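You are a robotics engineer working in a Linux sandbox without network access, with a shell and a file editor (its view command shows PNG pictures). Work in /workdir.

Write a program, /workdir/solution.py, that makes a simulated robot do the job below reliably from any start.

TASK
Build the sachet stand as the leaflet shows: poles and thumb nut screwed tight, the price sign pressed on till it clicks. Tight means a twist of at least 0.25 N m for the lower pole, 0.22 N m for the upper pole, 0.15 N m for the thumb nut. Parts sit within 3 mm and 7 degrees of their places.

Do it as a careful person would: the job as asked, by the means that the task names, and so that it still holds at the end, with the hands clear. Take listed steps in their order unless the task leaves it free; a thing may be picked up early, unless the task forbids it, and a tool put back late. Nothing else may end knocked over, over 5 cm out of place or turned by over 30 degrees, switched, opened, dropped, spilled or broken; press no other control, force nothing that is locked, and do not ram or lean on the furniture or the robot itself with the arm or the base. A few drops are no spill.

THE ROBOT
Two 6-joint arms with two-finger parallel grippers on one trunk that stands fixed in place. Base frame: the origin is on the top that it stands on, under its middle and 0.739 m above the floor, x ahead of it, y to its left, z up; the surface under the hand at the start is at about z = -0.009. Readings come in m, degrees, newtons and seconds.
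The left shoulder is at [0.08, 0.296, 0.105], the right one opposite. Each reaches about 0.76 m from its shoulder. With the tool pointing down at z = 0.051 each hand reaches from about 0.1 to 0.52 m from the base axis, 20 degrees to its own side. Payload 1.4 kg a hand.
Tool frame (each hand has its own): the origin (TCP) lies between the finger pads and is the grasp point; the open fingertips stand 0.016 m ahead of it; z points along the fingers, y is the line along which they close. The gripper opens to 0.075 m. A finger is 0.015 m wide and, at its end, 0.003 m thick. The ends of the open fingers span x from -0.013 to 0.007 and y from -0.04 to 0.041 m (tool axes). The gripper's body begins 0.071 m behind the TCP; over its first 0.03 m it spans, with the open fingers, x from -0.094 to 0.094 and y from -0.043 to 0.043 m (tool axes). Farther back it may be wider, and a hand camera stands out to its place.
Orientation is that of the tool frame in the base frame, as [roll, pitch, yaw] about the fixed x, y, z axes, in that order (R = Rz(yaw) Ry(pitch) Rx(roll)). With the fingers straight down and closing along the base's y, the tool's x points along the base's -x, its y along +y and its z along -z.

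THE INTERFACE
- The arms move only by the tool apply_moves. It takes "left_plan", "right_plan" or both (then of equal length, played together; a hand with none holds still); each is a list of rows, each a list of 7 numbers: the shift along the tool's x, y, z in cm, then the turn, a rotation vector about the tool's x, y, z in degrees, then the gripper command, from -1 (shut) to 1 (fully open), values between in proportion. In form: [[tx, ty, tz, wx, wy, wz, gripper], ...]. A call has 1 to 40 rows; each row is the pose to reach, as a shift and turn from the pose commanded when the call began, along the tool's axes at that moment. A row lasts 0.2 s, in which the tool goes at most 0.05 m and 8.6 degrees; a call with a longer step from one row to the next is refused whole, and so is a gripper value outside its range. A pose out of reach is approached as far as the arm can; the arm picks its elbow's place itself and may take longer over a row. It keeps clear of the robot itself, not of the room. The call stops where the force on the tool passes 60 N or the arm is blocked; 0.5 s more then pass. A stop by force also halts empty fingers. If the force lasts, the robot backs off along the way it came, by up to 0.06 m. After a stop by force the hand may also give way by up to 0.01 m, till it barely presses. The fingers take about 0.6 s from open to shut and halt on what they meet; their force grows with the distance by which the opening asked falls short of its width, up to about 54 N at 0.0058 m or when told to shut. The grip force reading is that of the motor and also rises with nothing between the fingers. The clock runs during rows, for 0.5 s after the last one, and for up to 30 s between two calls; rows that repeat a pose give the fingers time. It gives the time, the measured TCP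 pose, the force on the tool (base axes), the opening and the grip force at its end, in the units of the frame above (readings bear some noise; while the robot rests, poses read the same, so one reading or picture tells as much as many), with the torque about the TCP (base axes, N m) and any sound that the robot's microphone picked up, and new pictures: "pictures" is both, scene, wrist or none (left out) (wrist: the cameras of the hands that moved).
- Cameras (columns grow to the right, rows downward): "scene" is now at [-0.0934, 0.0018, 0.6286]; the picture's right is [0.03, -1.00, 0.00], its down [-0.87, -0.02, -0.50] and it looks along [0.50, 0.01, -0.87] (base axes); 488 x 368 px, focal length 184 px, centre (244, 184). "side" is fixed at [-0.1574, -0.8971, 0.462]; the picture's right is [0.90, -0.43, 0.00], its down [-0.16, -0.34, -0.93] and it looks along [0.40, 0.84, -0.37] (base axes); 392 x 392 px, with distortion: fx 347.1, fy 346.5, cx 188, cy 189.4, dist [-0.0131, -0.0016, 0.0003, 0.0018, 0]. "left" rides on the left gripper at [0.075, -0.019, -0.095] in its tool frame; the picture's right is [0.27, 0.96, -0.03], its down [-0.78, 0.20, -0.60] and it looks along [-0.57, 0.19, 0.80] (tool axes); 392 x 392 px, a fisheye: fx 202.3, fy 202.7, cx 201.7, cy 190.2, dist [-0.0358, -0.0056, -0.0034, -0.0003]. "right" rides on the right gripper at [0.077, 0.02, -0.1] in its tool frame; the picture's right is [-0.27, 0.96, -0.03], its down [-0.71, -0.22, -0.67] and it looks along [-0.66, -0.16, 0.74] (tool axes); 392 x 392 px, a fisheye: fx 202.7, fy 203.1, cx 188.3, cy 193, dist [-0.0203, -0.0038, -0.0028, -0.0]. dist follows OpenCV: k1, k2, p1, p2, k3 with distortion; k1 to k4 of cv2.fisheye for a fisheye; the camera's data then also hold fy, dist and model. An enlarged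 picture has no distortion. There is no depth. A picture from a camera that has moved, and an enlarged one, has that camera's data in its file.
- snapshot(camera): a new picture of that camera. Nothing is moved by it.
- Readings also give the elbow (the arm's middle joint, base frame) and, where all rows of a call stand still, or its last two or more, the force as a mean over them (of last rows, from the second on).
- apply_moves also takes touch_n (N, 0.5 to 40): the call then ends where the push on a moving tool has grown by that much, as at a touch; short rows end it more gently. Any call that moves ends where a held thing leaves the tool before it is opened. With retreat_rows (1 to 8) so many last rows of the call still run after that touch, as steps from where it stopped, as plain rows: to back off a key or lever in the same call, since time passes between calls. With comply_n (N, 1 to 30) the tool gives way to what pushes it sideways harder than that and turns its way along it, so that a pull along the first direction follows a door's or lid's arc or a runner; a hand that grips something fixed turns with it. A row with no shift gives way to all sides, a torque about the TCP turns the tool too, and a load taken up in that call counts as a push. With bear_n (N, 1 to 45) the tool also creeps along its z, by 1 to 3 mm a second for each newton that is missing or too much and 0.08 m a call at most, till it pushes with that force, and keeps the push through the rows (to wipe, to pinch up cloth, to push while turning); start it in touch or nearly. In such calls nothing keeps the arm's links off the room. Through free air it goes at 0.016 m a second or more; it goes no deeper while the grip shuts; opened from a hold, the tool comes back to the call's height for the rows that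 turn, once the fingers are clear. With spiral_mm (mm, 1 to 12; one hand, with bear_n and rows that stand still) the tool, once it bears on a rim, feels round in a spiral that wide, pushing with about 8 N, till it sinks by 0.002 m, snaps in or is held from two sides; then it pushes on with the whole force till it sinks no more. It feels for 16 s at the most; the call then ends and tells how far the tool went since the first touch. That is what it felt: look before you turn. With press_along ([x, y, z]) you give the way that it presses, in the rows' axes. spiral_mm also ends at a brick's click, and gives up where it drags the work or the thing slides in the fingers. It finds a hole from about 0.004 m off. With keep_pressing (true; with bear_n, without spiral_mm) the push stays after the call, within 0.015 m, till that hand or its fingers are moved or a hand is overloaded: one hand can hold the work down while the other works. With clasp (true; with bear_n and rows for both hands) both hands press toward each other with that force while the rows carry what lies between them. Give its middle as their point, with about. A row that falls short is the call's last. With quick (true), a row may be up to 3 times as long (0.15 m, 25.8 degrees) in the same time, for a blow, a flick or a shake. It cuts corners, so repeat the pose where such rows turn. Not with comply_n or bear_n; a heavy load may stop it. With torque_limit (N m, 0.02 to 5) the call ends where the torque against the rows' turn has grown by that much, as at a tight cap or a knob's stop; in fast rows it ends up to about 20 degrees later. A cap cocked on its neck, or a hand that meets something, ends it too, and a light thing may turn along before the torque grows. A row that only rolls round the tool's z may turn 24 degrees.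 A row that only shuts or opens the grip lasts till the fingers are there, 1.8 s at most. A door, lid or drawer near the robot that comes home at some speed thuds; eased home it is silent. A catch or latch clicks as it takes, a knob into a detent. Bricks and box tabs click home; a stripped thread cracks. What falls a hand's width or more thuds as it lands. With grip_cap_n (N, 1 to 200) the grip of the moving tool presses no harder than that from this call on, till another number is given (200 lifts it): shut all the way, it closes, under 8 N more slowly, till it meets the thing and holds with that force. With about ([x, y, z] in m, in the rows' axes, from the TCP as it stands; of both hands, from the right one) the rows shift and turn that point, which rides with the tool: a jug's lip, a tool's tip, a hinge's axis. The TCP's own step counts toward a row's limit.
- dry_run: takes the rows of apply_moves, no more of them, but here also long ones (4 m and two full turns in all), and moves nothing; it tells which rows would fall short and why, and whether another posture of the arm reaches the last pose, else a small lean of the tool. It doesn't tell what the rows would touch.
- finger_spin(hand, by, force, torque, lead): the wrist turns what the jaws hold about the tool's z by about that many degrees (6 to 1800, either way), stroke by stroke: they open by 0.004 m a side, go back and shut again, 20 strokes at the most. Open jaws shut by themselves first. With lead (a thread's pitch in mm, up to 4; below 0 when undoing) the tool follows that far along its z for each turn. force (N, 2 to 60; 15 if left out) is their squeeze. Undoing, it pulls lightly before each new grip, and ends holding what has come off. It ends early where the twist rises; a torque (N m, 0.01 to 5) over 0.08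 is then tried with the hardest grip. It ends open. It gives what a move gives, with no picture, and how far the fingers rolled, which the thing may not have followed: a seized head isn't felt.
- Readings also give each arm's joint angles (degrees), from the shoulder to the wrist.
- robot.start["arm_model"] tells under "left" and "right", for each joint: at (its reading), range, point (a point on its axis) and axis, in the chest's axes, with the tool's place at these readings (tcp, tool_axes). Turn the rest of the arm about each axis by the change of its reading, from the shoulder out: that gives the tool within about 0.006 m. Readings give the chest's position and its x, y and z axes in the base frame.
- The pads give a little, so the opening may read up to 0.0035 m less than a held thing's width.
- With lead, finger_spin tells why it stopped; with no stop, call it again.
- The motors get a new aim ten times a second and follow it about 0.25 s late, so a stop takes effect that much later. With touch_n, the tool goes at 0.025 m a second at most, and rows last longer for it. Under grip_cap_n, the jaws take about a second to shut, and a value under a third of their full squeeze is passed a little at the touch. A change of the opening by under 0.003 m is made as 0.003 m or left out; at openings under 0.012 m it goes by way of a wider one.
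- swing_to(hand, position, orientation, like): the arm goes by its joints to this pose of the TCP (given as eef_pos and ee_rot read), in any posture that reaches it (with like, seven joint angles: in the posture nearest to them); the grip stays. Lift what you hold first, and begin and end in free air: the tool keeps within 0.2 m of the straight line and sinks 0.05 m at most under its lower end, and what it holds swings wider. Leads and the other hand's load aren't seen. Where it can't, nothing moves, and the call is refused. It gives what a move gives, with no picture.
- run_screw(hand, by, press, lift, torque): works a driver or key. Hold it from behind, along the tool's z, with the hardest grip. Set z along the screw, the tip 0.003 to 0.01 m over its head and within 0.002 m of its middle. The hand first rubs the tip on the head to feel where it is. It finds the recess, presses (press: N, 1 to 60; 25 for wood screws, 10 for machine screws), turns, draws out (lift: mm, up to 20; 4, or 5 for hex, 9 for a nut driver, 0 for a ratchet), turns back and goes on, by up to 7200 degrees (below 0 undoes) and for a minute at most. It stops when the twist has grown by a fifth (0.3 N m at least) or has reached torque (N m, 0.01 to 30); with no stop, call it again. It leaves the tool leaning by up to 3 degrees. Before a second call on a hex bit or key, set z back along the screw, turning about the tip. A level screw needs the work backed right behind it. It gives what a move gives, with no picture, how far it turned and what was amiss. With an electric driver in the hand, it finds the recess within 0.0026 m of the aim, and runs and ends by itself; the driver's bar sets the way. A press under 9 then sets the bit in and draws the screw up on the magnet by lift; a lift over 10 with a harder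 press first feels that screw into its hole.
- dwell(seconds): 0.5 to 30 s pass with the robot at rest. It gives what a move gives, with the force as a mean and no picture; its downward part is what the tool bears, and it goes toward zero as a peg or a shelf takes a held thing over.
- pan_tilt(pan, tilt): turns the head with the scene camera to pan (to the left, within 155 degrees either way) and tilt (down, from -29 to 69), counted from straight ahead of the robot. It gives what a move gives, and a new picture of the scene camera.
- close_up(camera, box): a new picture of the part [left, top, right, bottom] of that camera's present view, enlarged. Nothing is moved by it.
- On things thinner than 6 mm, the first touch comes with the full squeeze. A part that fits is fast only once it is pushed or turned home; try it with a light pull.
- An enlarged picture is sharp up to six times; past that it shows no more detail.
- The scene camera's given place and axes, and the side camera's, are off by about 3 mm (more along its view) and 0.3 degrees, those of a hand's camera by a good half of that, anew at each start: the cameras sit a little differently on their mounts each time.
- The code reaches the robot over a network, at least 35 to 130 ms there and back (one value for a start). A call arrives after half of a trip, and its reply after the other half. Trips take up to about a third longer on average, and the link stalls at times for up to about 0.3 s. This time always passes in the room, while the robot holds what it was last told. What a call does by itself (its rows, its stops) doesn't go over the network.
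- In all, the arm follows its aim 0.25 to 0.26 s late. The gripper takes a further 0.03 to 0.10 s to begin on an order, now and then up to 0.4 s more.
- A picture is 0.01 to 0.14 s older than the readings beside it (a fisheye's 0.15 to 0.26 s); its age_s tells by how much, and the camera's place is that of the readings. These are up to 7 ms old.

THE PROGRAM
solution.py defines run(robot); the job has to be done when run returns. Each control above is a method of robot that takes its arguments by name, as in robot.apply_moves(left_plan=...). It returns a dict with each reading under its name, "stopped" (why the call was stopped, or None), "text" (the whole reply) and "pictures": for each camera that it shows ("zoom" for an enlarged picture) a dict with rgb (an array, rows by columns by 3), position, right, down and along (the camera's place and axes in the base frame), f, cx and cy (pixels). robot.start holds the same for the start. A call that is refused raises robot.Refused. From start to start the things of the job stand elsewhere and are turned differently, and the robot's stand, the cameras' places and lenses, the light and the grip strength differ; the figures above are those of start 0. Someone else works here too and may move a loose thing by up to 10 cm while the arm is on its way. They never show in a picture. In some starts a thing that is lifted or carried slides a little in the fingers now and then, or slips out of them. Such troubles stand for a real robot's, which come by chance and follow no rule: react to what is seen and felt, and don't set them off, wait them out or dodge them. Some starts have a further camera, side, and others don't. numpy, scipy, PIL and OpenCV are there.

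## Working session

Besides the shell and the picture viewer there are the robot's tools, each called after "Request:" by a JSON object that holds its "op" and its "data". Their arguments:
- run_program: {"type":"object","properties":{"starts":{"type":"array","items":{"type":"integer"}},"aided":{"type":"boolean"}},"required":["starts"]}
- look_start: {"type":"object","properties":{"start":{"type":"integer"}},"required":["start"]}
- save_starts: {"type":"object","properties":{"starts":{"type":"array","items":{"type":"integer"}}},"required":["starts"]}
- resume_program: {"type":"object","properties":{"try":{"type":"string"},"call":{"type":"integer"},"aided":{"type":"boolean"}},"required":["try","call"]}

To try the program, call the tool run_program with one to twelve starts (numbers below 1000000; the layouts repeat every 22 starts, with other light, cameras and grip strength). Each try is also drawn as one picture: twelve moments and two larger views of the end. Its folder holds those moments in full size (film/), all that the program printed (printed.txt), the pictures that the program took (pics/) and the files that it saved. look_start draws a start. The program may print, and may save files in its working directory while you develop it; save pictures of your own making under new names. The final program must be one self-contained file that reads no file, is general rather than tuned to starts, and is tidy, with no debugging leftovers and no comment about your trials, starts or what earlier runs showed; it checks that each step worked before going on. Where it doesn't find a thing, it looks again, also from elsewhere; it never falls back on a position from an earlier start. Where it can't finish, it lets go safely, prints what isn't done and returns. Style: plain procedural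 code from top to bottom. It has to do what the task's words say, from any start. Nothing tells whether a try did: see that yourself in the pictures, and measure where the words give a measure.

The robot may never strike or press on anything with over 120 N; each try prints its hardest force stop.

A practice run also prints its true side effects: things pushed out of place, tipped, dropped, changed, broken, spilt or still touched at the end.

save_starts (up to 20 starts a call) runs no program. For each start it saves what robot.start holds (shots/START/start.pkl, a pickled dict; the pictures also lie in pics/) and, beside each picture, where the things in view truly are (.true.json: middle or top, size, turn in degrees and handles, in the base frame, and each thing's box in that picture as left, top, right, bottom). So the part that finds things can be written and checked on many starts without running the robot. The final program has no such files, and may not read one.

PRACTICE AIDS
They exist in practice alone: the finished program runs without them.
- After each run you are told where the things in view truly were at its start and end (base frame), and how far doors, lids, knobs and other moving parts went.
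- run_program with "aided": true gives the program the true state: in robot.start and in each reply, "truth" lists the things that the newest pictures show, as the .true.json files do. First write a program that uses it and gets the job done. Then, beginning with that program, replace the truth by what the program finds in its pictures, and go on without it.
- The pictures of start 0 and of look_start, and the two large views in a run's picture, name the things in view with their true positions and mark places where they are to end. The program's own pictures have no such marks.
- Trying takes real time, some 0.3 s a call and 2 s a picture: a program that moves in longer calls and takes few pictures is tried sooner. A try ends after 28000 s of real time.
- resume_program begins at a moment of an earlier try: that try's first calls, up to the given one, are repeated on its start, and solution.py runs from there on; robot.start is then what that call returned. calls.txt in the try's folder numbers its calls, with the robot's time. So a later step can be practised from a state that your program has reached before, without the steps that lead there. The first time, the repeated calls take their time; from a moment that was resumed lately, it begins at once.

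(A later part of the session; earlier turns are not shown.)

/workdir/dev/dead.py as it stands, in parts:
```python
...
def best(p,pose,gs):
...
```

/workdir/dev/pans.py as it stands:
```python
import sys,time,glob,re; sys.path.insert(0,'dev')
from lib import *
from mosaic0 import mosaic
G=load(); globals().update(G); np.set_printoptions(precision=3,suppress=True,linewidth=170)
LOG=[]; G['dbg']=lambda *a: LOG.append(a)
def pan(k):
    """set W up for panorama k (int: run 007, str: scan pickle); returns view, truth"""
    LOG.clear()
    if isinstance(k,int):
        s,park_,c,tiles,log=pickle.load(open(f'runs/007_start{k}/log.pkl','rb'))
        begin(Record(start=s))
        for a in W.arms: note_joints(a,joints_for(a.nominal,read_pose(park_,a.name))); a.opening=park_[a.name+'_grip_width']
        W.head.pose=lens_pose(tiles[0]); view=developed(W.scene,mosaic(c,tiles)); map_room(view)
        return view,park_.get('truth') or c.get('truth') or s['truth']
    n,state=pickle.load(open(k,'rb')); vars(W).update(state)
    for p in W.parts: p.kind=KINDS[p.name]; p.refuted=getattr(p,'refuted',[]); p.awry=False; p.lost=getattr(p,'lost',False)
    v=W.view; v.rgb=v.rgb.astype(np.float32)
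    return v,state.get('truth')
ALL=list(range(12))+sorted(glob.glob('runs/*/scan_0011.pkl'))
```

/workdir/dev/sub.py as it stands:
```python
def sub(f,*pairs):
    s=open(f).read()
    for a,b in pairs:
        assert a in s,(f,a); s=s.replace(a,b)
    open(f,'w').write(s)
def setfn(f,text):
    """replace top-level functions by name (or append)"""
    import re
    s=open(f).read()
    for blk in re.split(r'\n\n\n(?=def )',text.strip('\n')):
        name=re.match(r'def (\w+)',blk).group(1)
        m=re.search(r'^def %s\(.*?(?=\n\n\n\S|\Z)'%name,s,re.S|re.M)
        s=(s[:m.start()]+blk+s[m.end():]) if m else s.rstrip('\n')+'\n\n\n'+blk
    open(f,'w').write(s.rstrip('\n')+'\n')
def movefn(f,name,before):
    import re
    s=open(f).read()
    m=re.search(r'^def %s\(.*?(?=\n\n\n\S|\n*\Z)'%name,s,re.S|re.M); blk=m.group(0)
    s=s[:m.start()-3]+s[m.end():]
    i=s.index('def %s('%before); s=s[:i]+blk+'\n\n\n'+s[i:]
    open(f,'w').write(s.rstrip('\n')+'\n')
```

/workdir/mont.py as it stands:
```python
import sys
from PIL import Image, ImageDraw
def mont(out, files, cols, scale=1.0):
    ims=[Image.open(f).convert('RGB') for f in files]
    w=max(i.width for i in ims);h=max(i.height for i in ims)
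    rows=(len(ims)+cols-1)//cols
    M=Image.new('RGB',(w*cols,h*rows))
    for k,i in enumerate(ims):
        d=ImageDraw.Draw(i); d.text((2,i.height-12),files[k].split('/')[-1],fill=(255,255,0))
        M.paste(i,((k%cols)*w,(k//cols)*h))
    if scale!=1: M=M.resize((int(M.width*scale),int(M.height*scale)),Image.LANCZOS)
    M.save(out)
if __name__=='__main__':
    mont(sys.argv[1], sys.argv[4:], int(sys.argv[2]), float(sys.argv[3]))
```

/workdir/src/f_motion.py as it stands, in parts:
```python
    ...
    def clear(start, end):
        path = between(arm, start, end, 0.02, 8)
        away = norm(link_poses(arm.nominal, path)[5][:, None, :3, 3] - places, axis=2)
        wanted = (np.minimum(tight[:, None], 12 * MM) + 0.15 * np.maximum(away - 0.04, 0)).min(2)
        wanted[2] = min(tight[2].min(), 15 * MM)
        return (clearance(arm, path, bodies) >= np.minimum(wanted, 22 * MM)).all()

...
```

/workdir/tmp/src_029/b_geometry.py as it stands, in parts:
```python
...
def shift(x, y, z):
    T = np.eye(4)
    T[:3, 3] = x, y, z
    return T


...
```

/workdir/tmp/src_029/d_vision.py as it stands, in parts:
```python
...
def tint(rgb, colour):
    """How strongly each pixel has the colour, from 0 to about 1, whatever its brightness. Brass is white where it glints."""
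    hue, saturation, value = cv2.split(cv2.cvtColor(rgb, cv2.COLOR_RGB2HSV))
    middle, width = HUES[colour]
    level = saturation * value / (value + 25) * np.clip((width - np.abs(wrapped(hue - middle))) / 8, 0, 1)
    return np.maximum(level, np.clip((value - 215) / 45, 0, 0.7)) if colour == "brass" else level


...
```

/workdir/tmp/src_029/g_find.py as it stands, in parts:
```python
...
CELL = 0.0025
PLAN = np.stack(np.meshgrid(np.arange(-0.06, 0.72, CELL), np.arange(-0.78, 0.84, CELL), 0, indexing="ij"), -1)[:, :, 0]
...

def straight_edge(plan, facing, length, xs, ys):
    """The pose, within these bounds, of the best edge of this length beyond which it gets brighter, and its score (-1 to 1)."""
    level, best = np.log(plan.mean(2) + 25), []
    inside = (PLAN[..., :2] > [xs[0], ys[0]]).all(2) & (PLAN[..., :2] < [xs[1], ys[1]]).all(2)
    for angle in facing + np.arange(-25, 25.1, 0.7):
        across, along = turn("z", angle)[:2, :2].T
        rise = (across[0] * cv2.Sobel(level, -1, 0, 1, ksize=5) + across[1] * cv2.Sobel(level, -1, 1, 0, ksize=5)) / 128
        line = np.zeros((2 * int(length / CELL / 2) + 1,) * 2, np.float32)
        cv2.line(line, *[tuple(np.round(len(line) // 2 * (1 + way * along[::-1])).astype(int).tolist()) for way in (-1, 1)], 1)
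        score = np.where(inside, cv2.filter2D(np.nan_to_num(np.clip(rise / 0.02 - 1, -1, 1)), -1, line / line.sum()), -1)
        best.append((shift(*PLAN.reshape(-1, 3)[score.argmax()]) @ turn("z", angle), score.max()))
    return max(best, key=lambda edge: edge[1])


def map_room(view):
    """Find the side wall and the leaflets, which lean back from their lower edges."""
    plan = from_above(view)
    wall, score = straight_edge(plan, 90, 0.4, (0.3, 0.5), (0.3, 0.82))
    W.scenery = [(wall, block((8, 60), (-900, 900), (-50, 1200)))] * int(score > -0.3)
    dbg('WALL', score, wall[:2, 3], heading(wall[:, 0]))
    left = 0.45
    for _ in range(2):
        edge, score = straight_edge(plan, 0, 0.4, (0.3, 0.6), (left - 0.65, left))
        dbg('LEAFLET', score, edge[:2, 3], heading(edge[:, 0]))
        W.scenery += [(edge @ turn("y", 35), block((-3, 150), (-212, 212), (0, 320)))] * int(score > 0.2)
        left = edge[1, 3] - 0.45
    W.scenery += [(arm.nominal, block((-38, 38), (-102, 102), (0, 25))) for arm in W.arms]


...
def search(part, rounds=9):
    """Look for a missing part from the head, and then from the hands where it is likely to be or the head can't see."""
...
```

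View /workdir/tmp/a.png

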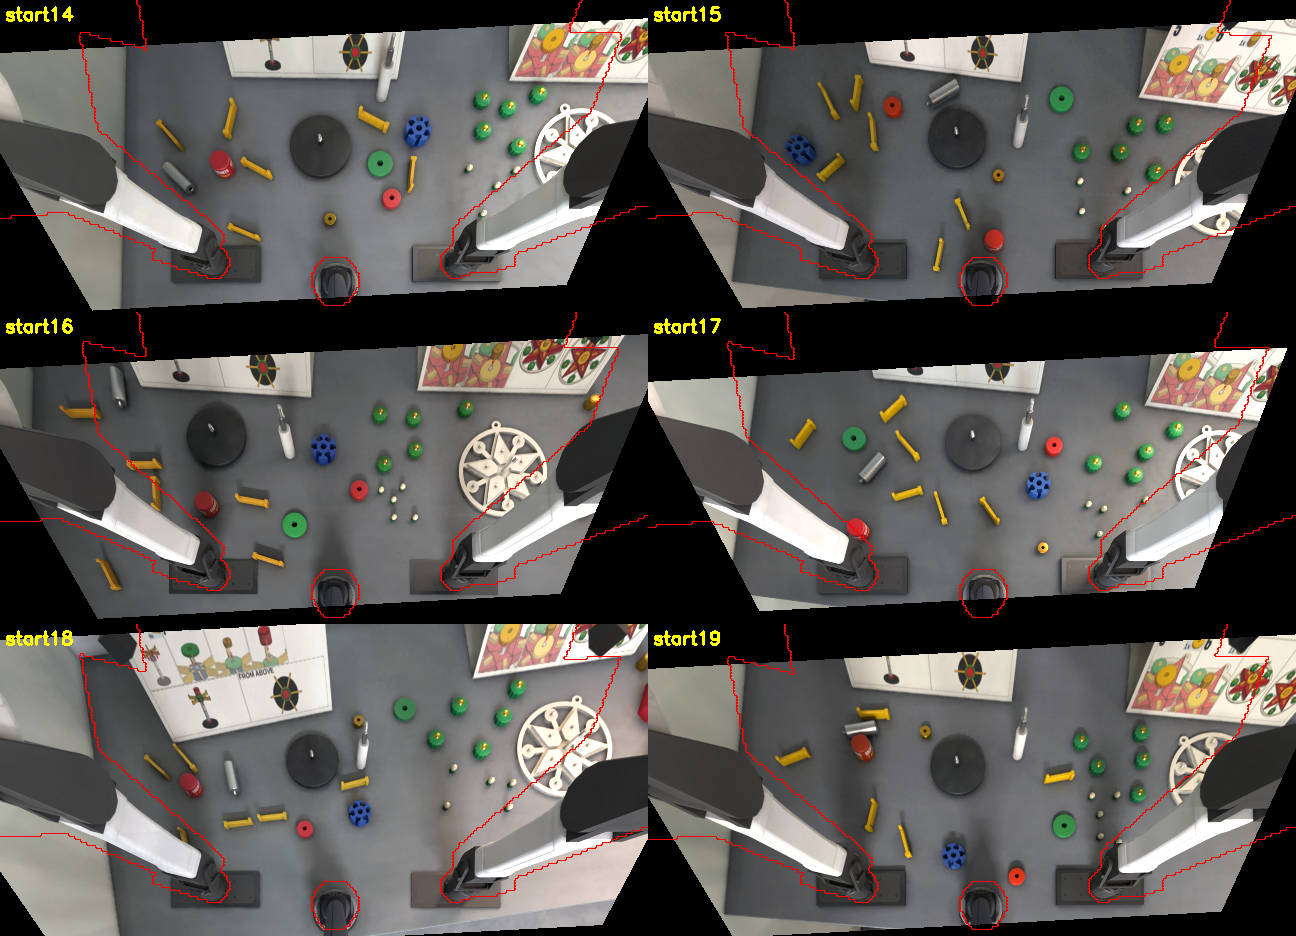

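```bash
cd /workdir && python - <<'E'
import sys; sys.path.insert(0,'dev')
from sub import *
sub('src/g_find.py',
('''def straight_edge(plan, facing, length, xs, ys):
    """The pose, within these bounds, of the best edge of this length beyond which it gets brighter, and its score (-1 to 1)."""''',
'''def straight_edge(plan, facing, xs, ys, before=np.zeros((0, 3))):
    """The pose and score (-1 to 1) of the best long edge, within bounds and beyond the points before it, at which it gets brighter."""'''),
('2 * int(length / CELL / 2) + 1','2 * int(0.2 / CELL) + 1'),
('''        best.append((shift(*PLAN''','''        score -= 0.5 * (PLAN[..., :2] @ across < np.max(before[:, :2] @ across, initial=-1))
        best.append((shift(*PLAN'''),
('''    wall, score = straight_edge(plan, 90, 0.4, (0.3, 0.5), (0.3, 0.82))''','''    hooks = PLAN[cv2.medianBlur(tint(np.nan_to_num(plan), "yellow").astype(np.float32), 3) > 0.4]
    wall, score = straight_edge(plan, 90, (0.3, 0.5), (0.3, 0.82), hooks)'''),
('straight_edge(plan, 0, 0.4, (0.3','straight_edge(plan, 0, (0.3'))
E
cat > dev/tw.py <<'E'
from pans import *
rows=[]
for k in ALL[int(sys.argv[1])::2]:
    view,T=pan(k); LOG.clear(); map_room(view)
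    n=k if type(k)==int else int(re.search(r'start(\d+)',k).group(1))
    print('%02d'%(n%22),n,' '.join('%s %.2f (%.2f %.2f) %.0f'%(l[0][0],l[1],*l[2],l[3]) for l in LOG))
E
./par dev/tw.py | sort | sed 's/0\././g' | awk '{if($1!=p||c<2)print; c=($1==p)?c+1:1; p=$1}'; ./par dev/tw.py | sort | awk '{print $1, $6}' | tr -d ')' | awk '{if(!($1 in lo)||$2<lo[$1])lo[$1]=$2; if($2>hi[$1])hi[$1]=$2} END{for(k in lo) if(hi[k]-lo[k]>.04) print "spread",k,lo[k],hi[k]}'; grep -n "def tint" -A14 src/d_vision.py
```

```text
00 0 W 1.00 (.46 .37) 82 L 1.00 (.53 -.01) -12 L .13 (.60 -.74) -25
00 44 W 1.00 (.45 .36) 81 L 1.00 (.52 .01) -12 L .29 (.44 -.66) -5
01 1 W 1.00 (.45 .46) 89 L 1.00 (.54 -.02) -1 L .13 (.56 -.72) 6
01 23 W 1.00 (.43 .44) 89 L 1.00 (.53 -.03) 0 L 1.00 (.53 -.77) 0
02 2 W .41 (.50 .55) 89 L .88 (.50 .02) -3 L .37 (.46 -.60) -4
02 24 W .25 (.50 .55) 87 L .90 (.51 .03) -3 L .72 (.47 -.60) -3
03 25 W .84 (.48 .50) 80 L 1.00 (.53 -.01) -12 L .46 (.42 -.69) -5
03 3 W .78 (.49 .51) 80 L 1.00 (.53 .01) -12 L .45 (.42 -.75) -1
04 26 W 1.00 (.42 .40) 82 L 1.00 (.54 -.09) -5 L .24 (.42 -.73) -3
04 4 W 1.00 (.41 .41) 84 L 1.00 (.54 -.09) -5 L .08 (.35 -.69) -21
05 27 W .21 (.50 .74) 89 L 1.00 (.56 .26) -5 L 1.00 (.50 -.46) -5
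05 49 W .17 (.39 .73) 83 L 1.00 (.55 .25) -4 L 1.00 (.50 -.46) -5
06 28 W 1.00 (.45 .43) 84 L 1.00 (.53 -.05) -6 L .88 (.44 -.72) -8
06 50 W 1.00 (.45 .43) 84 L 1.00 (.53 -.05) -8 L .94 (.43 -.73) -9
07 29 W .57 (.50 .68) 94 L 1.00 (.51 .22) 3 L 1.00 (.57 -.47) 3
07 51 W .56 (.50 .68) 96 L 1.00 (.51 .22) 3 L 1.00 (.57 -.48) 4
08 30 W .87 (.44 .49) 92 L 1.00 (.50 -.03) -8 L 1.00 (.55 -.78) 0
08 52 W 1.00 (.47 .50) 91 L 1.00 (.51 -.03) -9 L 1.00 (.56 -.71) 0
09 31 W .79 (.46 .46) 83 L 1.00 (.49 .08) -6 L .33 (.60 -.75) -8
09 53 W .93 (.46 .45) 83 L 1.00 (.48 .07) -8 L .69 (.60 -.67) -7
10 10 W .46 (.50 .55) 75 L .97 (.55 .02) -17 L .37 (.60 -.60) -18
10 32 W .81 (.50 .54) 75 L .96 (.54 .02) -17 L .62 (.60 -.65) -15
11 11 W .71 (.50 .53) 90 L 1.00 (.51 .05) 2 L .31 (.51 -.64) -1
11 11 W .75 (.50 .53) 91 L 1.00 (.51 .05) 2 L 1.00 (.51 -.77) -1
12 12 W .80 (.46 .48) 83 L 1.00 (.51 .01) -12 L .51 (.46 -.68) -7
13 13 W 1.00 (.48 .51) 90 L 1.00 (.50 .06) -3 L 1.00 (.51 -.77) -1
14 14 W .80 (.47 .52) 89 L .88 (.53 .04) -1 L 1.00 (.52 -.75) -1
15 15 W .43 (.50 .56) 82 L .94 (.54 .10) -8 L .91 (.45 -.59) -7
16 16 W .08 (.50 .76) 92 L 1.00 (.52 .26) -4 L 1.00 (.52 -.42) 0
17 17 W .23 (.50 .57) 83 L 1.00 (.54 .06) -5 L .71 (.46 -.60) -7
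18 18 W .37 (.50 .62) 97 L 1.00 (.47 .21) 11 L .63 (.60 -.47) 9
19 19 W .31 (.50 .61) 88 L 1.00 (.54 .13) -5 L 1.00 (.48 -.57) -5
20 20 W .90 (.45 .45) 82 L .97 (.48 -.10) -10 L .74 (.60 -.66) -8
21 21 W .45 (.50 .59) 99 L 1.00 (.47 .19) 6 L .58 (.60 -.48) 9
38:def tint(rgb, colour):
39-    """How strongly each pixel has the colour, from 0 to about 1, whatever its brightness. Brass is white where it glints."""
40-    hue, saturation, value = cv2.split(cv2.cvtColor(rgb, cv2.COLOR_RGB2HSV))
41-    middle, width = HUES[colour]
42-    level = saturation * value / (value + 25) * np.clip((width - np.abs(wrapped(hue - middle))) / 8, 0, 1)
43-    return np.maximum(level, np.clip((value - 215) / 45, 0, 0.7)) if colour == "brass" else level
44-
45-
46-def slopes(view, colour, shrink):
47-    """Downhill gradient of a colour's tint, or else of the brightness without its soft shades, in the picture made smaller."""
48-    key = colour if colour in HUES else "grey", shrink
49-    if key not in view.slopes:
50-        rgb = cv2.resize(view.rgb, None, fx=1 / shrink, fy=1 / shrink, interpolation=cv2.INTER_AREA)
51-        rgb = cv2.GaussianBlur(rgb, (0, 0), 0.9)
52-        level = tint(rgb, colour) if colour in HUES else np.log(rgb.mean(2) + 25)
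```

```bash
cd /workdir && sed -n 52,285p src/d_vision.py
```

```text
        level = tint(rgb, colour) if colour in HUES else np.log(rgb.mean(2) + 25)
        slope = np.dstack([cv2.Sobel(level, -1, 1, 0), cv2.Sobel(level, -1, 0, 1)]) / -8
        if colour not in HUES:
            soft = cv2.GaussianBlur(slope, (0, 0), 3)
            slope -= np.clip(soft, np.minimum(slope, 0), np.maximum(slope, 0))
        view.slopes[key] = slope
    return view.slopes[key]


def response(view, edges, pixels, shrink):
    """Slope across each edge at its pixels (edges x tries x 2), and how much that looks like the edge (0 to 1)."""
    at = ((pixels + 0.5) / shrink - 0.5).astype(np.float32)
    slope = cv2.remap(slopes(view, edges.colour, shrink), at, None, cv2.INTER_LINEAR)
    if edges.mark.any():
        slope[edges.mark] = cv2.remap(slopes(view, "grey", shrink), at[edges.mark], None, cv2.INTER_LINEAR)
    across = slope[..., 0] * edges.normal[:, :1] + slope[..., 1] * edges.normal[:, 1:]
    falling, rising = {"white": (1, 0.5), "steel": (1, 1)}.get(edges.colour, (1, 0))
    weight = np.where(edges.mark[:, None], 1, np.where(across > 0, falling, rising)).astype(np.float32)
    floor = np.where(edges.mark | (edges.colour not in HUES), 0.005, 0.03).astype(np.float32)[:, None]
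    return np.abs(across) * weight, weight * (across ** 2 / (slope[..., 0] ** 2 + slope[..., 1] ** 2 + floor ** 2)) ** 1.5


def scaled(T):
    return T @ np.diag([size(), size(), size(), 1])


def entry_depth(planes, rays):
    """Depth at which each ray from the origin enters a convex body; infinite where it misses."""
    slope = rays @ planes[:, :3].T
    depth = -planes[:, 3] / np.where(slope == 0, 1e-12, slope)
    enters, leaves = np.where(slope < 0, depth, 0).max(1), np.where(slope >= 0, depth, np.inf).min(1)
    return np.where(enters < leaves, enters, np.inf)


def blockers(camera, spared):
    """The arms and the known parts, as (pose, bodies, colour)."""
    bodies = [(scaled(where(part)), part.kind.bodies, part.kind.colour) for part in W.parts if part.found and part is not spared]
    for arm in W.arms:
        links = link_poses(arm.base.pose, true_joints(arm, arm.q))
        bodies.append((links[5], hand_solids(round(arm.opening / MM), 1.5 if camera is arm.camera else 3), None))
        bodies += [(links[k], [body], None) for k, body in ARM_SOLIDS if k < 2 or camera is not arm.camera]
    return bodies


def screens(camera, part, seen_at):
    """What could hide the part from the camera: (planes in the camera's axes, whether it has the part's colour)."""
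    eye = inverse(where(camera))
    middle = carry(seen_at, part.kind.middle[None])[0]
    half = 1.5 * part.kind.radius * norm(middle) / middle[2] ** 2
    found = []
    for T, solids, colour in blockers(camera, part):
        for body in solids:
            corners = carry(eye @ T, body.corners)
            off = corners[:, :2] / np.maximum(corners[:, 2:], 0.001) - middle[:2] / middle[2]
            if (off.min(0) < half).all() and (off.max(0) > -half).all():
                found.append((body.planes @ inverse(eye @ T), hue_of(colour) == hue_of(part.kind.colour)))
    return found


def outline(view, shape, T, hiding, count):
    """About so many points on the visible edges of a shape that has the pose T in the camera's axes."""
    X, lines, owners = scaled(T), [], []
    for k, body in enumerate(shape.solids):
        corners = carry(X, body.corners)
        order = cv2.convexHull(pixels_of(view, corners).astype(np.float32), returnPoints=False)[:, 0]
        lines.append(corners[np.r_[order, order[0]]])
        owners += [k] * len(order)
    if T[:3, 2] @ carry(X, np.array([[0, 0, shape.height]]))[0] < -0.25 * norm(T[:3, 3]):
        lines += [carry(X, mark) for mark in shape.marks]
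        owners += [-1] * sum(len(mark) - 1 for mark in shape.marks)
    starts, ends = np.vstack([line[:-1] for line in lines]), np.vstack([line[1:] for line in lines])
    along = pixels_of(view, ends) - pixels_of(view, starts)
    length = norm(along, axis=1) + 1e-9
    marks = np.interp((np.arange(count) + 0.5) / count * length.sum(), np.r_[0, length.cumsum()], np.arange(len(length) + 1))
    k = marks.astype(int)
    points = starts[k] + (marks - k)[:, None] * (ends[k] - starts[k])
    normal, owner = along[k] @ [[0, -1], [1, 0]] / length[k, None], np.array(owners)[k]
    pixels = pixels_of(view, points)
    beside = rays_of(view, pixels + normal * (0.3 * MM * view.f / points[:, 2:]))
    own = np.ones(count, bool)
    for k, body in enumerate(shape.solids):
        depth = entry_depth(body.planes @ inverse(X), beside)
        alike = (owner >= 0) & (shape.colour in HUES)
        own &= (owner == k) | np.where(alike, np.isinf(depth), depth > points[:, 2] - 1.5 * MM)
    shown = own & ((pixels > 3) & (pixels < np.array(view.rgb.shape[1::-1]) - 4)).all(1)
    for planes, alike in hiding:
        depth = entry_depth(planes, beside)
        shown &= np.isinf(depth) if alike else depth > points[:, 2] - 1.5 * MM
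    return Record(points=points[shown], pixels=pixels[shown], normal=normal[shown].astype(np.float32),
                  mark=owner[shown] < 0, colour=shape.colour, share=shown.sum() / max(own.sum(), 1), whole=own.sum())


def best_shift(view, edges, covariance):
    """The shift in the picture, within three standard deviations, that lays the edges best on it, and its score."""
    reach = 3 * np.sqrt(np.diag(covariance))
    shrink = int(np.clip(reach.max() / 20, 1, max(1, np.ptp(edges.pixels, axis=0).max() / 25)))
    steps = [np.arange(-n, n + 1) * 1.5 * shrink for n in np.minimum(reach / (1.5 * shrink), 60).astype(int)]
    shifts = np.stack(np.meshgrid(*steps), -1).reshape(-1, 2)
    distance = ((shifts @ inverse(covariance)) * shifts).sum(1)
    shifts, distance = shifts[distance <= 9], distance[distance <= 9]
    score = response(view, edges, edges.pixels[:, None] + shifts, shrink)[1].mean(0) * (1 - 0.015 * distance)
    return shifts[score.argmax()], score.max()


def edge_rates(view, edges, origin):
    """Pixels by which each edge moves outward per nudge of its part, per change of size and per bloom of the outline."""
    points, normal = edges.points, edges.normal
    push = np.c_[normal, -(normal * points[:, :2]).sum(1) / points[:, 2]] * view.f / points[:, 2:]
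    return np.c_[push, np.cross(points - origin, push), (push * (points - origin)).sum(1) / size(), ~edges.mark]


def fit_edges(view, shape, T, covariance, hiding, window):
    """Pull a shape from the pose T onto the picture's edges, held by the covariance of its pose and size."""
    sizes, axes = np.linalg.eigh(block_diag(covariance, 0.7 ** 2))
    root, step, offsets = axes * np.sqrt(np.maximum(sizes, 0)), np.zeros(8), np.arange(-9, 10)
    for width in (window, max(window / 2, 2.5), 2.5, 1.5):
        pose, shrink, taken = nudged(T, step), max(1, round(width / 3)), np.r_[step[:6], 0, 0]
        edges = outline(view, shape, pose, hiding, 200)
        if len(edges.points) < 12:
            return None
        rates = edge_rates(view, edges, pose[:3, 3])
        tries = (rates @ (step - taken))[:, None] + offsets * shrink
        slope, like = response(view, edges, edges.pixels[:, None] + edges.normal[:, None] * tries[..., None], shrink)
        before, here, after = slope[:, :-2], slope[:, 1:-1], slope[:, 2:]
        like = like[:, 1:-1] * ((here >= before) & (here > after)) * np.sqrt(here / (slope.max(1, keepdims=True) + 1e-6))
        peaks = tries[:, 1:-1] + shrink * np.clip((after - before) / np.maximum(4 * here - 2 * before - 2 * after, 1e-6), -1, 1)
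        for narrow in (1, 0.8, 0.65, 0.5):
            weights = like * np.exp(-0.5 * ((peaks - (rates @ (step - taken))[:, None]) / (width * narrow)) ** 2)
            misfit, weight = peaks[np.arange(len(peaks)), weights.argmax(1)], weights.max(1)
            noise = np.hypot(0.4, 0.1 * MM * view.f / edges.points[:, 2].mean()) * np.sqrt(edges.whole / 16)
            A = rates @ root * np.sqrt(weight)[:, None] / noise
            step = root @ np.linalg.solve(A.T @ A + np.eye(8), A.T @ ((misfit + rates @ taken) * np.sqrt(weight) / noise))
    rows = np.c_[rates[:, [7]], rates[:, :7], misfit + rates[:, :6] @ (taken - step)[:6]] * np.sqrt(weight)[:, None] / noise
    rows = np.linalg.qr(np.r_[rows, np.eye(9)[:1] / 0.7], mode="r")[1:8, 1:]
    return Record(pose=nudged(T, step), rates=rows[:, :7], misfit=rows[:, 7], support=weight.mean(), share=edges.share,
                  edges=edges, weight=weight, found=edges.pixels + edges.normal * misfit[:, None])


def with_size(H):
    return np.r_[H, np.eye(1, len(W.x))]


def match(view, part, play, draws=0):
    """Fit a part that may have moved by its play, from its estimated pose and so many others near that."""
    T, H = relation(part, view.camera)
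    H = with_size(H)
    covariance = 2 * H @ W.P @ H.T + H[:, part.slot] @ slack(part, play) @ H[:, part.slot].T
    covariance += np.diag(np.r_[spread(0.3, 0.3), 0] ** 2)
    middle = carry(scaled(T), part.kind.middle[None])
    if middle[0, 2] < 0.03:
        return None
    hiding = screens(view.camera, part, T)
    cross = Record(points=np.repeat(middle, 2, 0), normal=np.eye(2), mark=np.ones(2, bool))
    rates = edge_rates(view, cross, T[:3, 3])[:, :7]
    scatter = rates @ covariance @ rates.T + np.eye(2)
    gain = covariance @ rates.T @ inverse(scatter)
    steps = np.random.default_rng(0).multivariate_normal(np.zeros(7), covariance, draws + 1, check_valid="ignore")
    steps[0], starts = 0, []
    for step in steps - steps @ rates.T @ gain.T:
        edges = outline(view, part.kind, nudged(T, step), hiding, 90)
        if len(edges.points) >= 8:
            moved, score = best_shift(view, edges, scatter)
            starts.append((score * edges.share ** 0.3, nudged(T, step + gain @ moved)))
    starts.sort(key=lambda start: -start[0])
    window = np.clip(np.sqrt(scatter.trace()) / 2, 3, 9)
    fits = [fit_edges(view, part.kind, pose, covariance, hiding, window) for _, pose in starts[:3]]
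    return max(filter(None, fits), key=lambda fit: fit.support * fit.share ** 0.3, default=None)


def measurement(camera, part, fit):
    """A fit as rows for the Kalman filter."""
    T, H = relation(part, camera)
    blur = fit.rates[:, :6] * spread(0.1 + 0.3 * norm(T[:3, 3]), 0.25)
    if part.kind.colour not in HUES:
        blur = np.c_[2 * blur, fit.rates[:, :3] @ carry(T, part.kind.middle[None])[0] * 0.02]
    whiten = inverse(np.linalg.cholesky(np.eye(7) + blur @ blur.T))
    return whiten @ fit.rates @ with_size(H), whiten @ (fit.misfit + fit.rates[:, :6] @ gap(T, fit.pose))


ARM_SOLIDS = [(0, disc(40, 0, 70, sides=12)), (0, block((-40, 57), (-43, 43), (68, 143))), (1, block((-40, 40), (-45, 45), (0, 305))),
              (2, block((-40, 280), (-42, 42), (-20, 100))), (3, block((-35, 85), (-35, 35), (-110, 35))),
              (5, block((-76, -12), (-32, 32), (-200, -85))), (5, block((-15, 105), (-35, 35), (-135, -95)))]
NEEDED = {"steel": 0.3, "white": 0.3, "blue": 0.38, "red": 0.36}


def judge(view, part, play=None, draws=0):
    """Measure a part in a picture. True if it is there, False if it is not, None if the picture can't tell."""
    play = part.play if play is None else play
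    fit = match(view, part, play, draws)
    if fit is None or fit.share < 0.25:
        return None
    if fit.support < NEEDED.get(part.kind.colour, 0.45):
        return False
    H, misfit = measurement(view.camera, part, fit)
    if surprise(H, misfit) > 22:
        before = W.P.copy()
        loosen(part, play)
        if surprise(H, misfit) > 45:
            W.P = before
            return False
    absorb(H, misfit)
    return True


def close_up(camera, points, margin):
    """An enlarged picture round points given in the camera's axes, or None if they are out of its view."""
    if np.median(points[:, 2] / norm(points, axis=1)) < 0.5:
        return None
    pixels, whole = lens_pixels(camera, points), np.array(camera.lens["rgb"].shape[1::-1])
    border = margin * camera.lens["f"] / norm(points.mean(0))
    middle, half = (pixels.min(0) + pixels.max(0)) / 2, np.maximum(np.ptp(pixels, axis=0) / 2 + border, whole / 12)
    if (middle < 0).any() or (middle > whole).any():
        return None
    box = np.r_[np.maximum(middle - half, 0), np.minimum(middle + half, whole)].astype(int).tolist()
    return developed(camera, W.robot.close_up(camera=camera.name, box=box)["pictures"]["zoom"])


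def in_sight(camera, part):
    """The share of a part's edges that nothing known hides from the camera."""
    T = relation(part, camera)[0]
    middle = carry(scaled(T), part.kind.middle[None])[0]
    if middle[2] < 0.5 * norm(middle):
        return 0
    blank = Record(f=200, centre=np.array([350, 350]), rgb=np.empty((700, 700, 0)))
    return outline(blank, part.kind, T, screens(camera, part, T), 60).share


def look(camera, part, play=None, draws=0):
    """Take a picture of a part and measure it; the answer is that of judge."""
    if in_sight(camera, part) < 0.25:
        return None
    margin = 3 * MM + 2.5 * max(doubt(part, camera)[:2].max(), (part.play if play is None else play)[:3].max())
    view = close_up(camera, carry(scaled(relation(part, camera)[0]), part.kind.corners), margin)
    return view and judge(view, part, play, draws)
```

```bash
cd /workdir && ./dv 029_start19 0 9999 'SEARCH|OPTION lower.*True|STUD|PLAN lower|heard' 130 | head -70; cat dev/vs.py | cut -c1-220
```

```text
[11] OPTION lower pole .65 [.45 .26 .01] 100 [-1. 0. 0.] False True
[58] SEARCH hook
[129] STUD (np.float32(8.233725),np.float32(.0))
[129] PLAN lower pole 3.3 left -.42 [.26 -.08 -.01 1.]
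[148] SEARCH lower pole
[159] OPTION lower pole .66 [.47 .25 .01] 98 [-1. 0. 0.] True False
[159] OPTION lower pole .62 [.46 .32 .01] -82 [-1. 0. 0.] True False
[159] OPTION lower pole .56 [.49 -.46 .01] -95 [-1. 0. 0.] False True
[161] STUD (np.float32(18.0),np.float32(16.073326))
[161] PLAN lower pole none None 0
[161] PLAN lower pole none None 1
[161] PLAN lower pole none None 2
[171] SEARCH lower pole
[181] OPTION lower pole .63 [.47 .25 .01] 98 [-1. 0. 0.] True False
[181] OPTION lower pole .61 [.46 .32 .01] -82 [-1. 0. 0.] True True
[183] STUD (np.float32(2.6987314),np.float32(4.6476107))
[184] SEARCH lower pole
[194] OPTION lower pole .61 [.46 -.55 .01] -95 [-1. 0. 0.] False True
[196] STUD (np.float32(.0),np.float32(.0))
[197] SEARCH lower pole
[207] OPTION lower pole .55 [.47 .25 .01] 98 [-1. 0. 0.] True False
[207] OPTION lower pole .53 [.46 .32 .01] -82 [-1. 0. 0.] True False
[207] OPTION lower pole .51 [.46 -.56 .01] -95 [-1. 0. 0.] False True
[210] STUD (np.float32(.0),np.float32(.0))
[210] PLAN lower pole 1.4 right .17 [.21 -.11 .01 0.]
[223] PLAN lower pole .8 right -.17 [.19 -.05 .01 0.]
[239] SEARCH lower pole
[249] OPTION lower pole .56 [.47 .25 .01] 98 [-1. 0. 0.] True False
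[249] OPTION lower pole .55 [.46 .32 .01] -82 [-1. 0. 0.] True False
[249] OPTION lower pole .51 [.46 -.56 .01] -99 [-1. 0. 0.] False True
[251] STUD (np.float32(.0),np.float32(.0))
[251] PLAN lower pole 1.7 right .5 [.2 .09 .01 0.]
[266] PLAN lower pole .8 right .5 [.23 -.02 .01 0.]
[278] PLAN lower pole .7 right .17 [.2 0. .01 0.]
[290] PLAN lower pole .3 right .17 [.24 -.01 .01 0.]
[301] PLAN lower pole .2 right -.17 [.2 -.02 .01 0.]
[313] PLAN lower pole .1 right .5 [.25 .01 .01 0.]
[324] PLAN lower pole none None 3
[324] PLAN lower pole none None 4
[324] PLAN lower pole none None 5
[333] SEARCH lower pole
[343] OPTION lower pole .55 [.46 .32 .01] -82 [-1. 0. 0.] True True
[345] STUD (np.float32(.012698269),np.float32(13.56108))
[345] PLAN lower pole none None 6
[345] PLAN lower pole .8 left -.5 [.19 -.09 -.01 1.]
[348] SEARCH lower pole
[358] OPTION lower pole .57 [.47 .25 .01] 99 [-1. 0. 0.] True False
[358] OPTION lower pole .55 [.46 .32 .01] -82 [-1. 0. 0.] True True
[360] STUD (np.float32(3.9260108),np.float32(6.0472946))
[360] PLAN lower pole 2.2 left -.5 [.17 -.11 -.01 1.]
[363] SEARCH lower pole
[374] OPTION lower pole .57 [.47 .25 .01] 98 [-1. 0. 0.] True False
[374] OPTION lower pole .54 [.46 .32 .01] -82 [-1. 0. 0.] True False
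[374] OPTION lower pole .51 [.46 -.56 .01] -98 [-1. 0. 0.] False True
[376] STUD (np.float32(.0),np.float32(.0))
[376] PLAN lower pole 1.4 right .5 [.18 -.05 .01 0.]
[388] PLAN lower pole none None 7
[388] PLAN lower pole none None 8
[388] PLAN lower pole none None 9
[388] PLAN lower pole none None 10
[388] PLAN lower pole none None 11
[397] SEARCH lower pole
[407] OPTION lower pole .55 [.46 .32 .01] -82 [-1. 0. 0.] True True
[409] STUD (np.float32(.7813182),np.float32(9.034813))
[409] PLAN lower pole none None 12
[409] PLAN lower pole none None 13
[409] PLAN lower pole none None 14
[419] SEARCH lower pole
[429] OPTION lower pole .59 [.47 .24 .01] 98 [-1. 0. 0.] False True
[431] STUD (np.float32(6.983593),np.float32(.0))
import pickle,sys,cv2,numpy as np
from types import SimpleNamespace as Record
sys.path.insert(0,'/workdir/dev')
from lib import sheet
ims=[]
for f in sys.argv[1:]:
    rgb=pickle.load(open(f,'rb'))[1]['view'].rgb; k=600/rgb.shape[0]
    ims.append(cv2.resize(np.clip(rgb*1.3,0,255).astype(np.uint8),None,fx=k,fy=k,interpolation=cv2.INTER_CUBIC))
cv2.imwrite('/workdir/tmp/a.png',np.hstack(ims)[...,::-1])
```

```bash
cd /workdir && ./dv 029_start19 126 148 '' 150; for c in 183 348 363; do ./dv 029_start19 $c $c 'fit' 150; done;  ./dv 029_start19 159 159 'fit.*pole' 150 | tail -4; R=runs/029_start19; python mont.py tmp/a.png 4 0.8 $(ls $R/fit_0129_* | tail -1) $(ls $R/fit_013[0-9]_* $R/fit_014[0-8]_* | tail -7) $(ls $R/fit_0183_*|tail -1) $(ls $R/fit_0345_*|tail -1) $(ls $R/fit_0348_*|tail -1) $(ls $R/fit_0363_*|tail -1)
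```

```text
[126] fit scene collar sup .89 sh .68 sur 6 mm [-.7 -.6 -.6] deg [.8 3.5 5.9]
[126] HEIGHT collar True .016425633852247046
[126] STEP collar True
[127] mv l 29} t 185.3 [.3909,.3409,.1754] F [1.7,-.1,.3] M [-.02,.04,.03] w .0588 .1
[128] mv l 5} t 186.9 [.386,.3623,.1824] F [1.8,.0,.7] M [-.01,.03,.04] w .0588 .0
[128] MISS .4 3
[129] fit left lower pole sup .71 sh 1.00 sur 10 mm [4.2 -2.4 -.4] deg [.1 .2 .4]
[129] STUD (np.float32(8.233725),np.float32(.0))
[129] fit left lower pole sup .71 sh 1.00 sur 8 mm [3.7 -1.4 -1.7] deg [.1 -.2 .1]
[129] PLAN lower pole 3.3 left -.42 [.26 -.08 -.01 1.]
[130] fit scene lower pole sup .76 sh .86 sur 3 mm [-.5 2.2 -1.2] deg [-0. -.3 -.4]
[131] fit scene upper pole sup .77 sh 1.00 sur 0 mm [-.1 .1 -.1] deg [-.1 .8 1.4]
[132] fit scene cover sup .77 sh 1.00 sur 2 mm [-.2 .1 .1] deg [.1 -.4 -.5]
[133] fit scene nut sup .72 sh 1.00 sur 2 mm [-0. .5 -.2] deg [-0. 1.1 1.9]
[134] fit scene sign sup .60 sh 1.00 sur 3 mm [-.2 -.1 .9] deg [.3 1.1 2.8]
[135] fit scene hook sup .81 sh 1.00 sur 1 mm [.1 .4 -.9] deg [.1 .7 .2]
[136] mv l 12} t 191.2 [.4436,.3192,.0645] F [-2.8,.1,.0] M [.03,-.01,.02] w .0427 .1
[136] MISS .5 3
[137] fit left lower pole sup .42 sh 1.00 sur 33 mm [.4 -.4 2.2] deg [-.2 .1 .3]
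[138] mv l 6} t 193.2 [.4416,.3184,.0315] F [-.3,.0,.3] M [-.04,.03,.05] w .0427 .1
[139] fit left lower pole sup .68 sh 1.00 sur 8 mm [.3 1.3 1.7] deg [-.2 -.1 -.1]
[140] mv l 5} t 194.9 [.4409,.3215,.0136] F [.3,-.5,.8] M [-.03,.0,.02] w .0427 .0
[141] mv l 2} t 195.9 [.4417,.3193,.0125] F [-.3,.8,.7] M [-.05,-.02,-.02] w .0427 .2
[142] mv l 2} t 197.6 [.4419,.3193,.0124] F [-.5,.2,2.0] M [-.06,-.02,-.02] w .0235 51.9
[143] mv l 7} t 199.5 [.4419,.3203,.0462] F [.0,.6,-1.1] M [-.01,-.01,-.06] w .0235 52.2
[144] fit left lower pole sup .38 sh .86 sur 5 mm [-1. -1. 1.9] deg [-2.3 -2.3 -.3]
[145] mv l 33} t 202.1 [.4443,.2387,.0923] F [2.9,.6,.7] M [-.03,-.01,.01] w .0 40.1 stopped in row 9 (left hand): the held thing left the tool; the c
[146] swing_to {'hand': 'left','position': [.44,.24,.09],'orientation': [-161.1,-13.1,-115.5]} t 202.9 [.4449,.2398,.0911] F [.3,.0,-.5] M [.0,-.02,-.
[146] MISS 79.2 3
[147] mv l 2} t 204.0 [.4441,.2395,.0911] F [-.6,.9,-.8] M [.02,-.03,.01] w .0427 .1
[148] SEARCH lower pole
[183] fit left lower pole sup .22 sh 1.00 sur 33 mm [-8.5 3.9 1.8] deg [3.2 -30.7 3.7]
[183] fit left lower pole sup .29 sh .91 sur 14 mm [-3.5 8. -7.3] deg [-21.6 -19. -7.8]
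[159] fit scene lower pole sup .59 sh .58 sur 7 mm [4.4 2.5 -1.4] deg [.2 -1.3 -3.]
[159] fit scene lower pole sup .21 sh .85 sur 6 mm [-2.7 -2.6 2.6] deg [2. 12.4 -12.3]
[159] fit scene lower pole sup .21 sh 1.00 sur 4 mm [.4 -3.1 5.2] deg [5.3 4. 9.7]
[159] fit scene lower pole sup .50 sh 1.00 sur 3 mm [3.3 -1.4 -.2] deg [0. -.2 -.4]ls: cannot access 'runs/029_start19/fit_0348_*': No such file or directory
ls: cannot access 'runs/029_start19/fit_0363_*': No such file or directory
```

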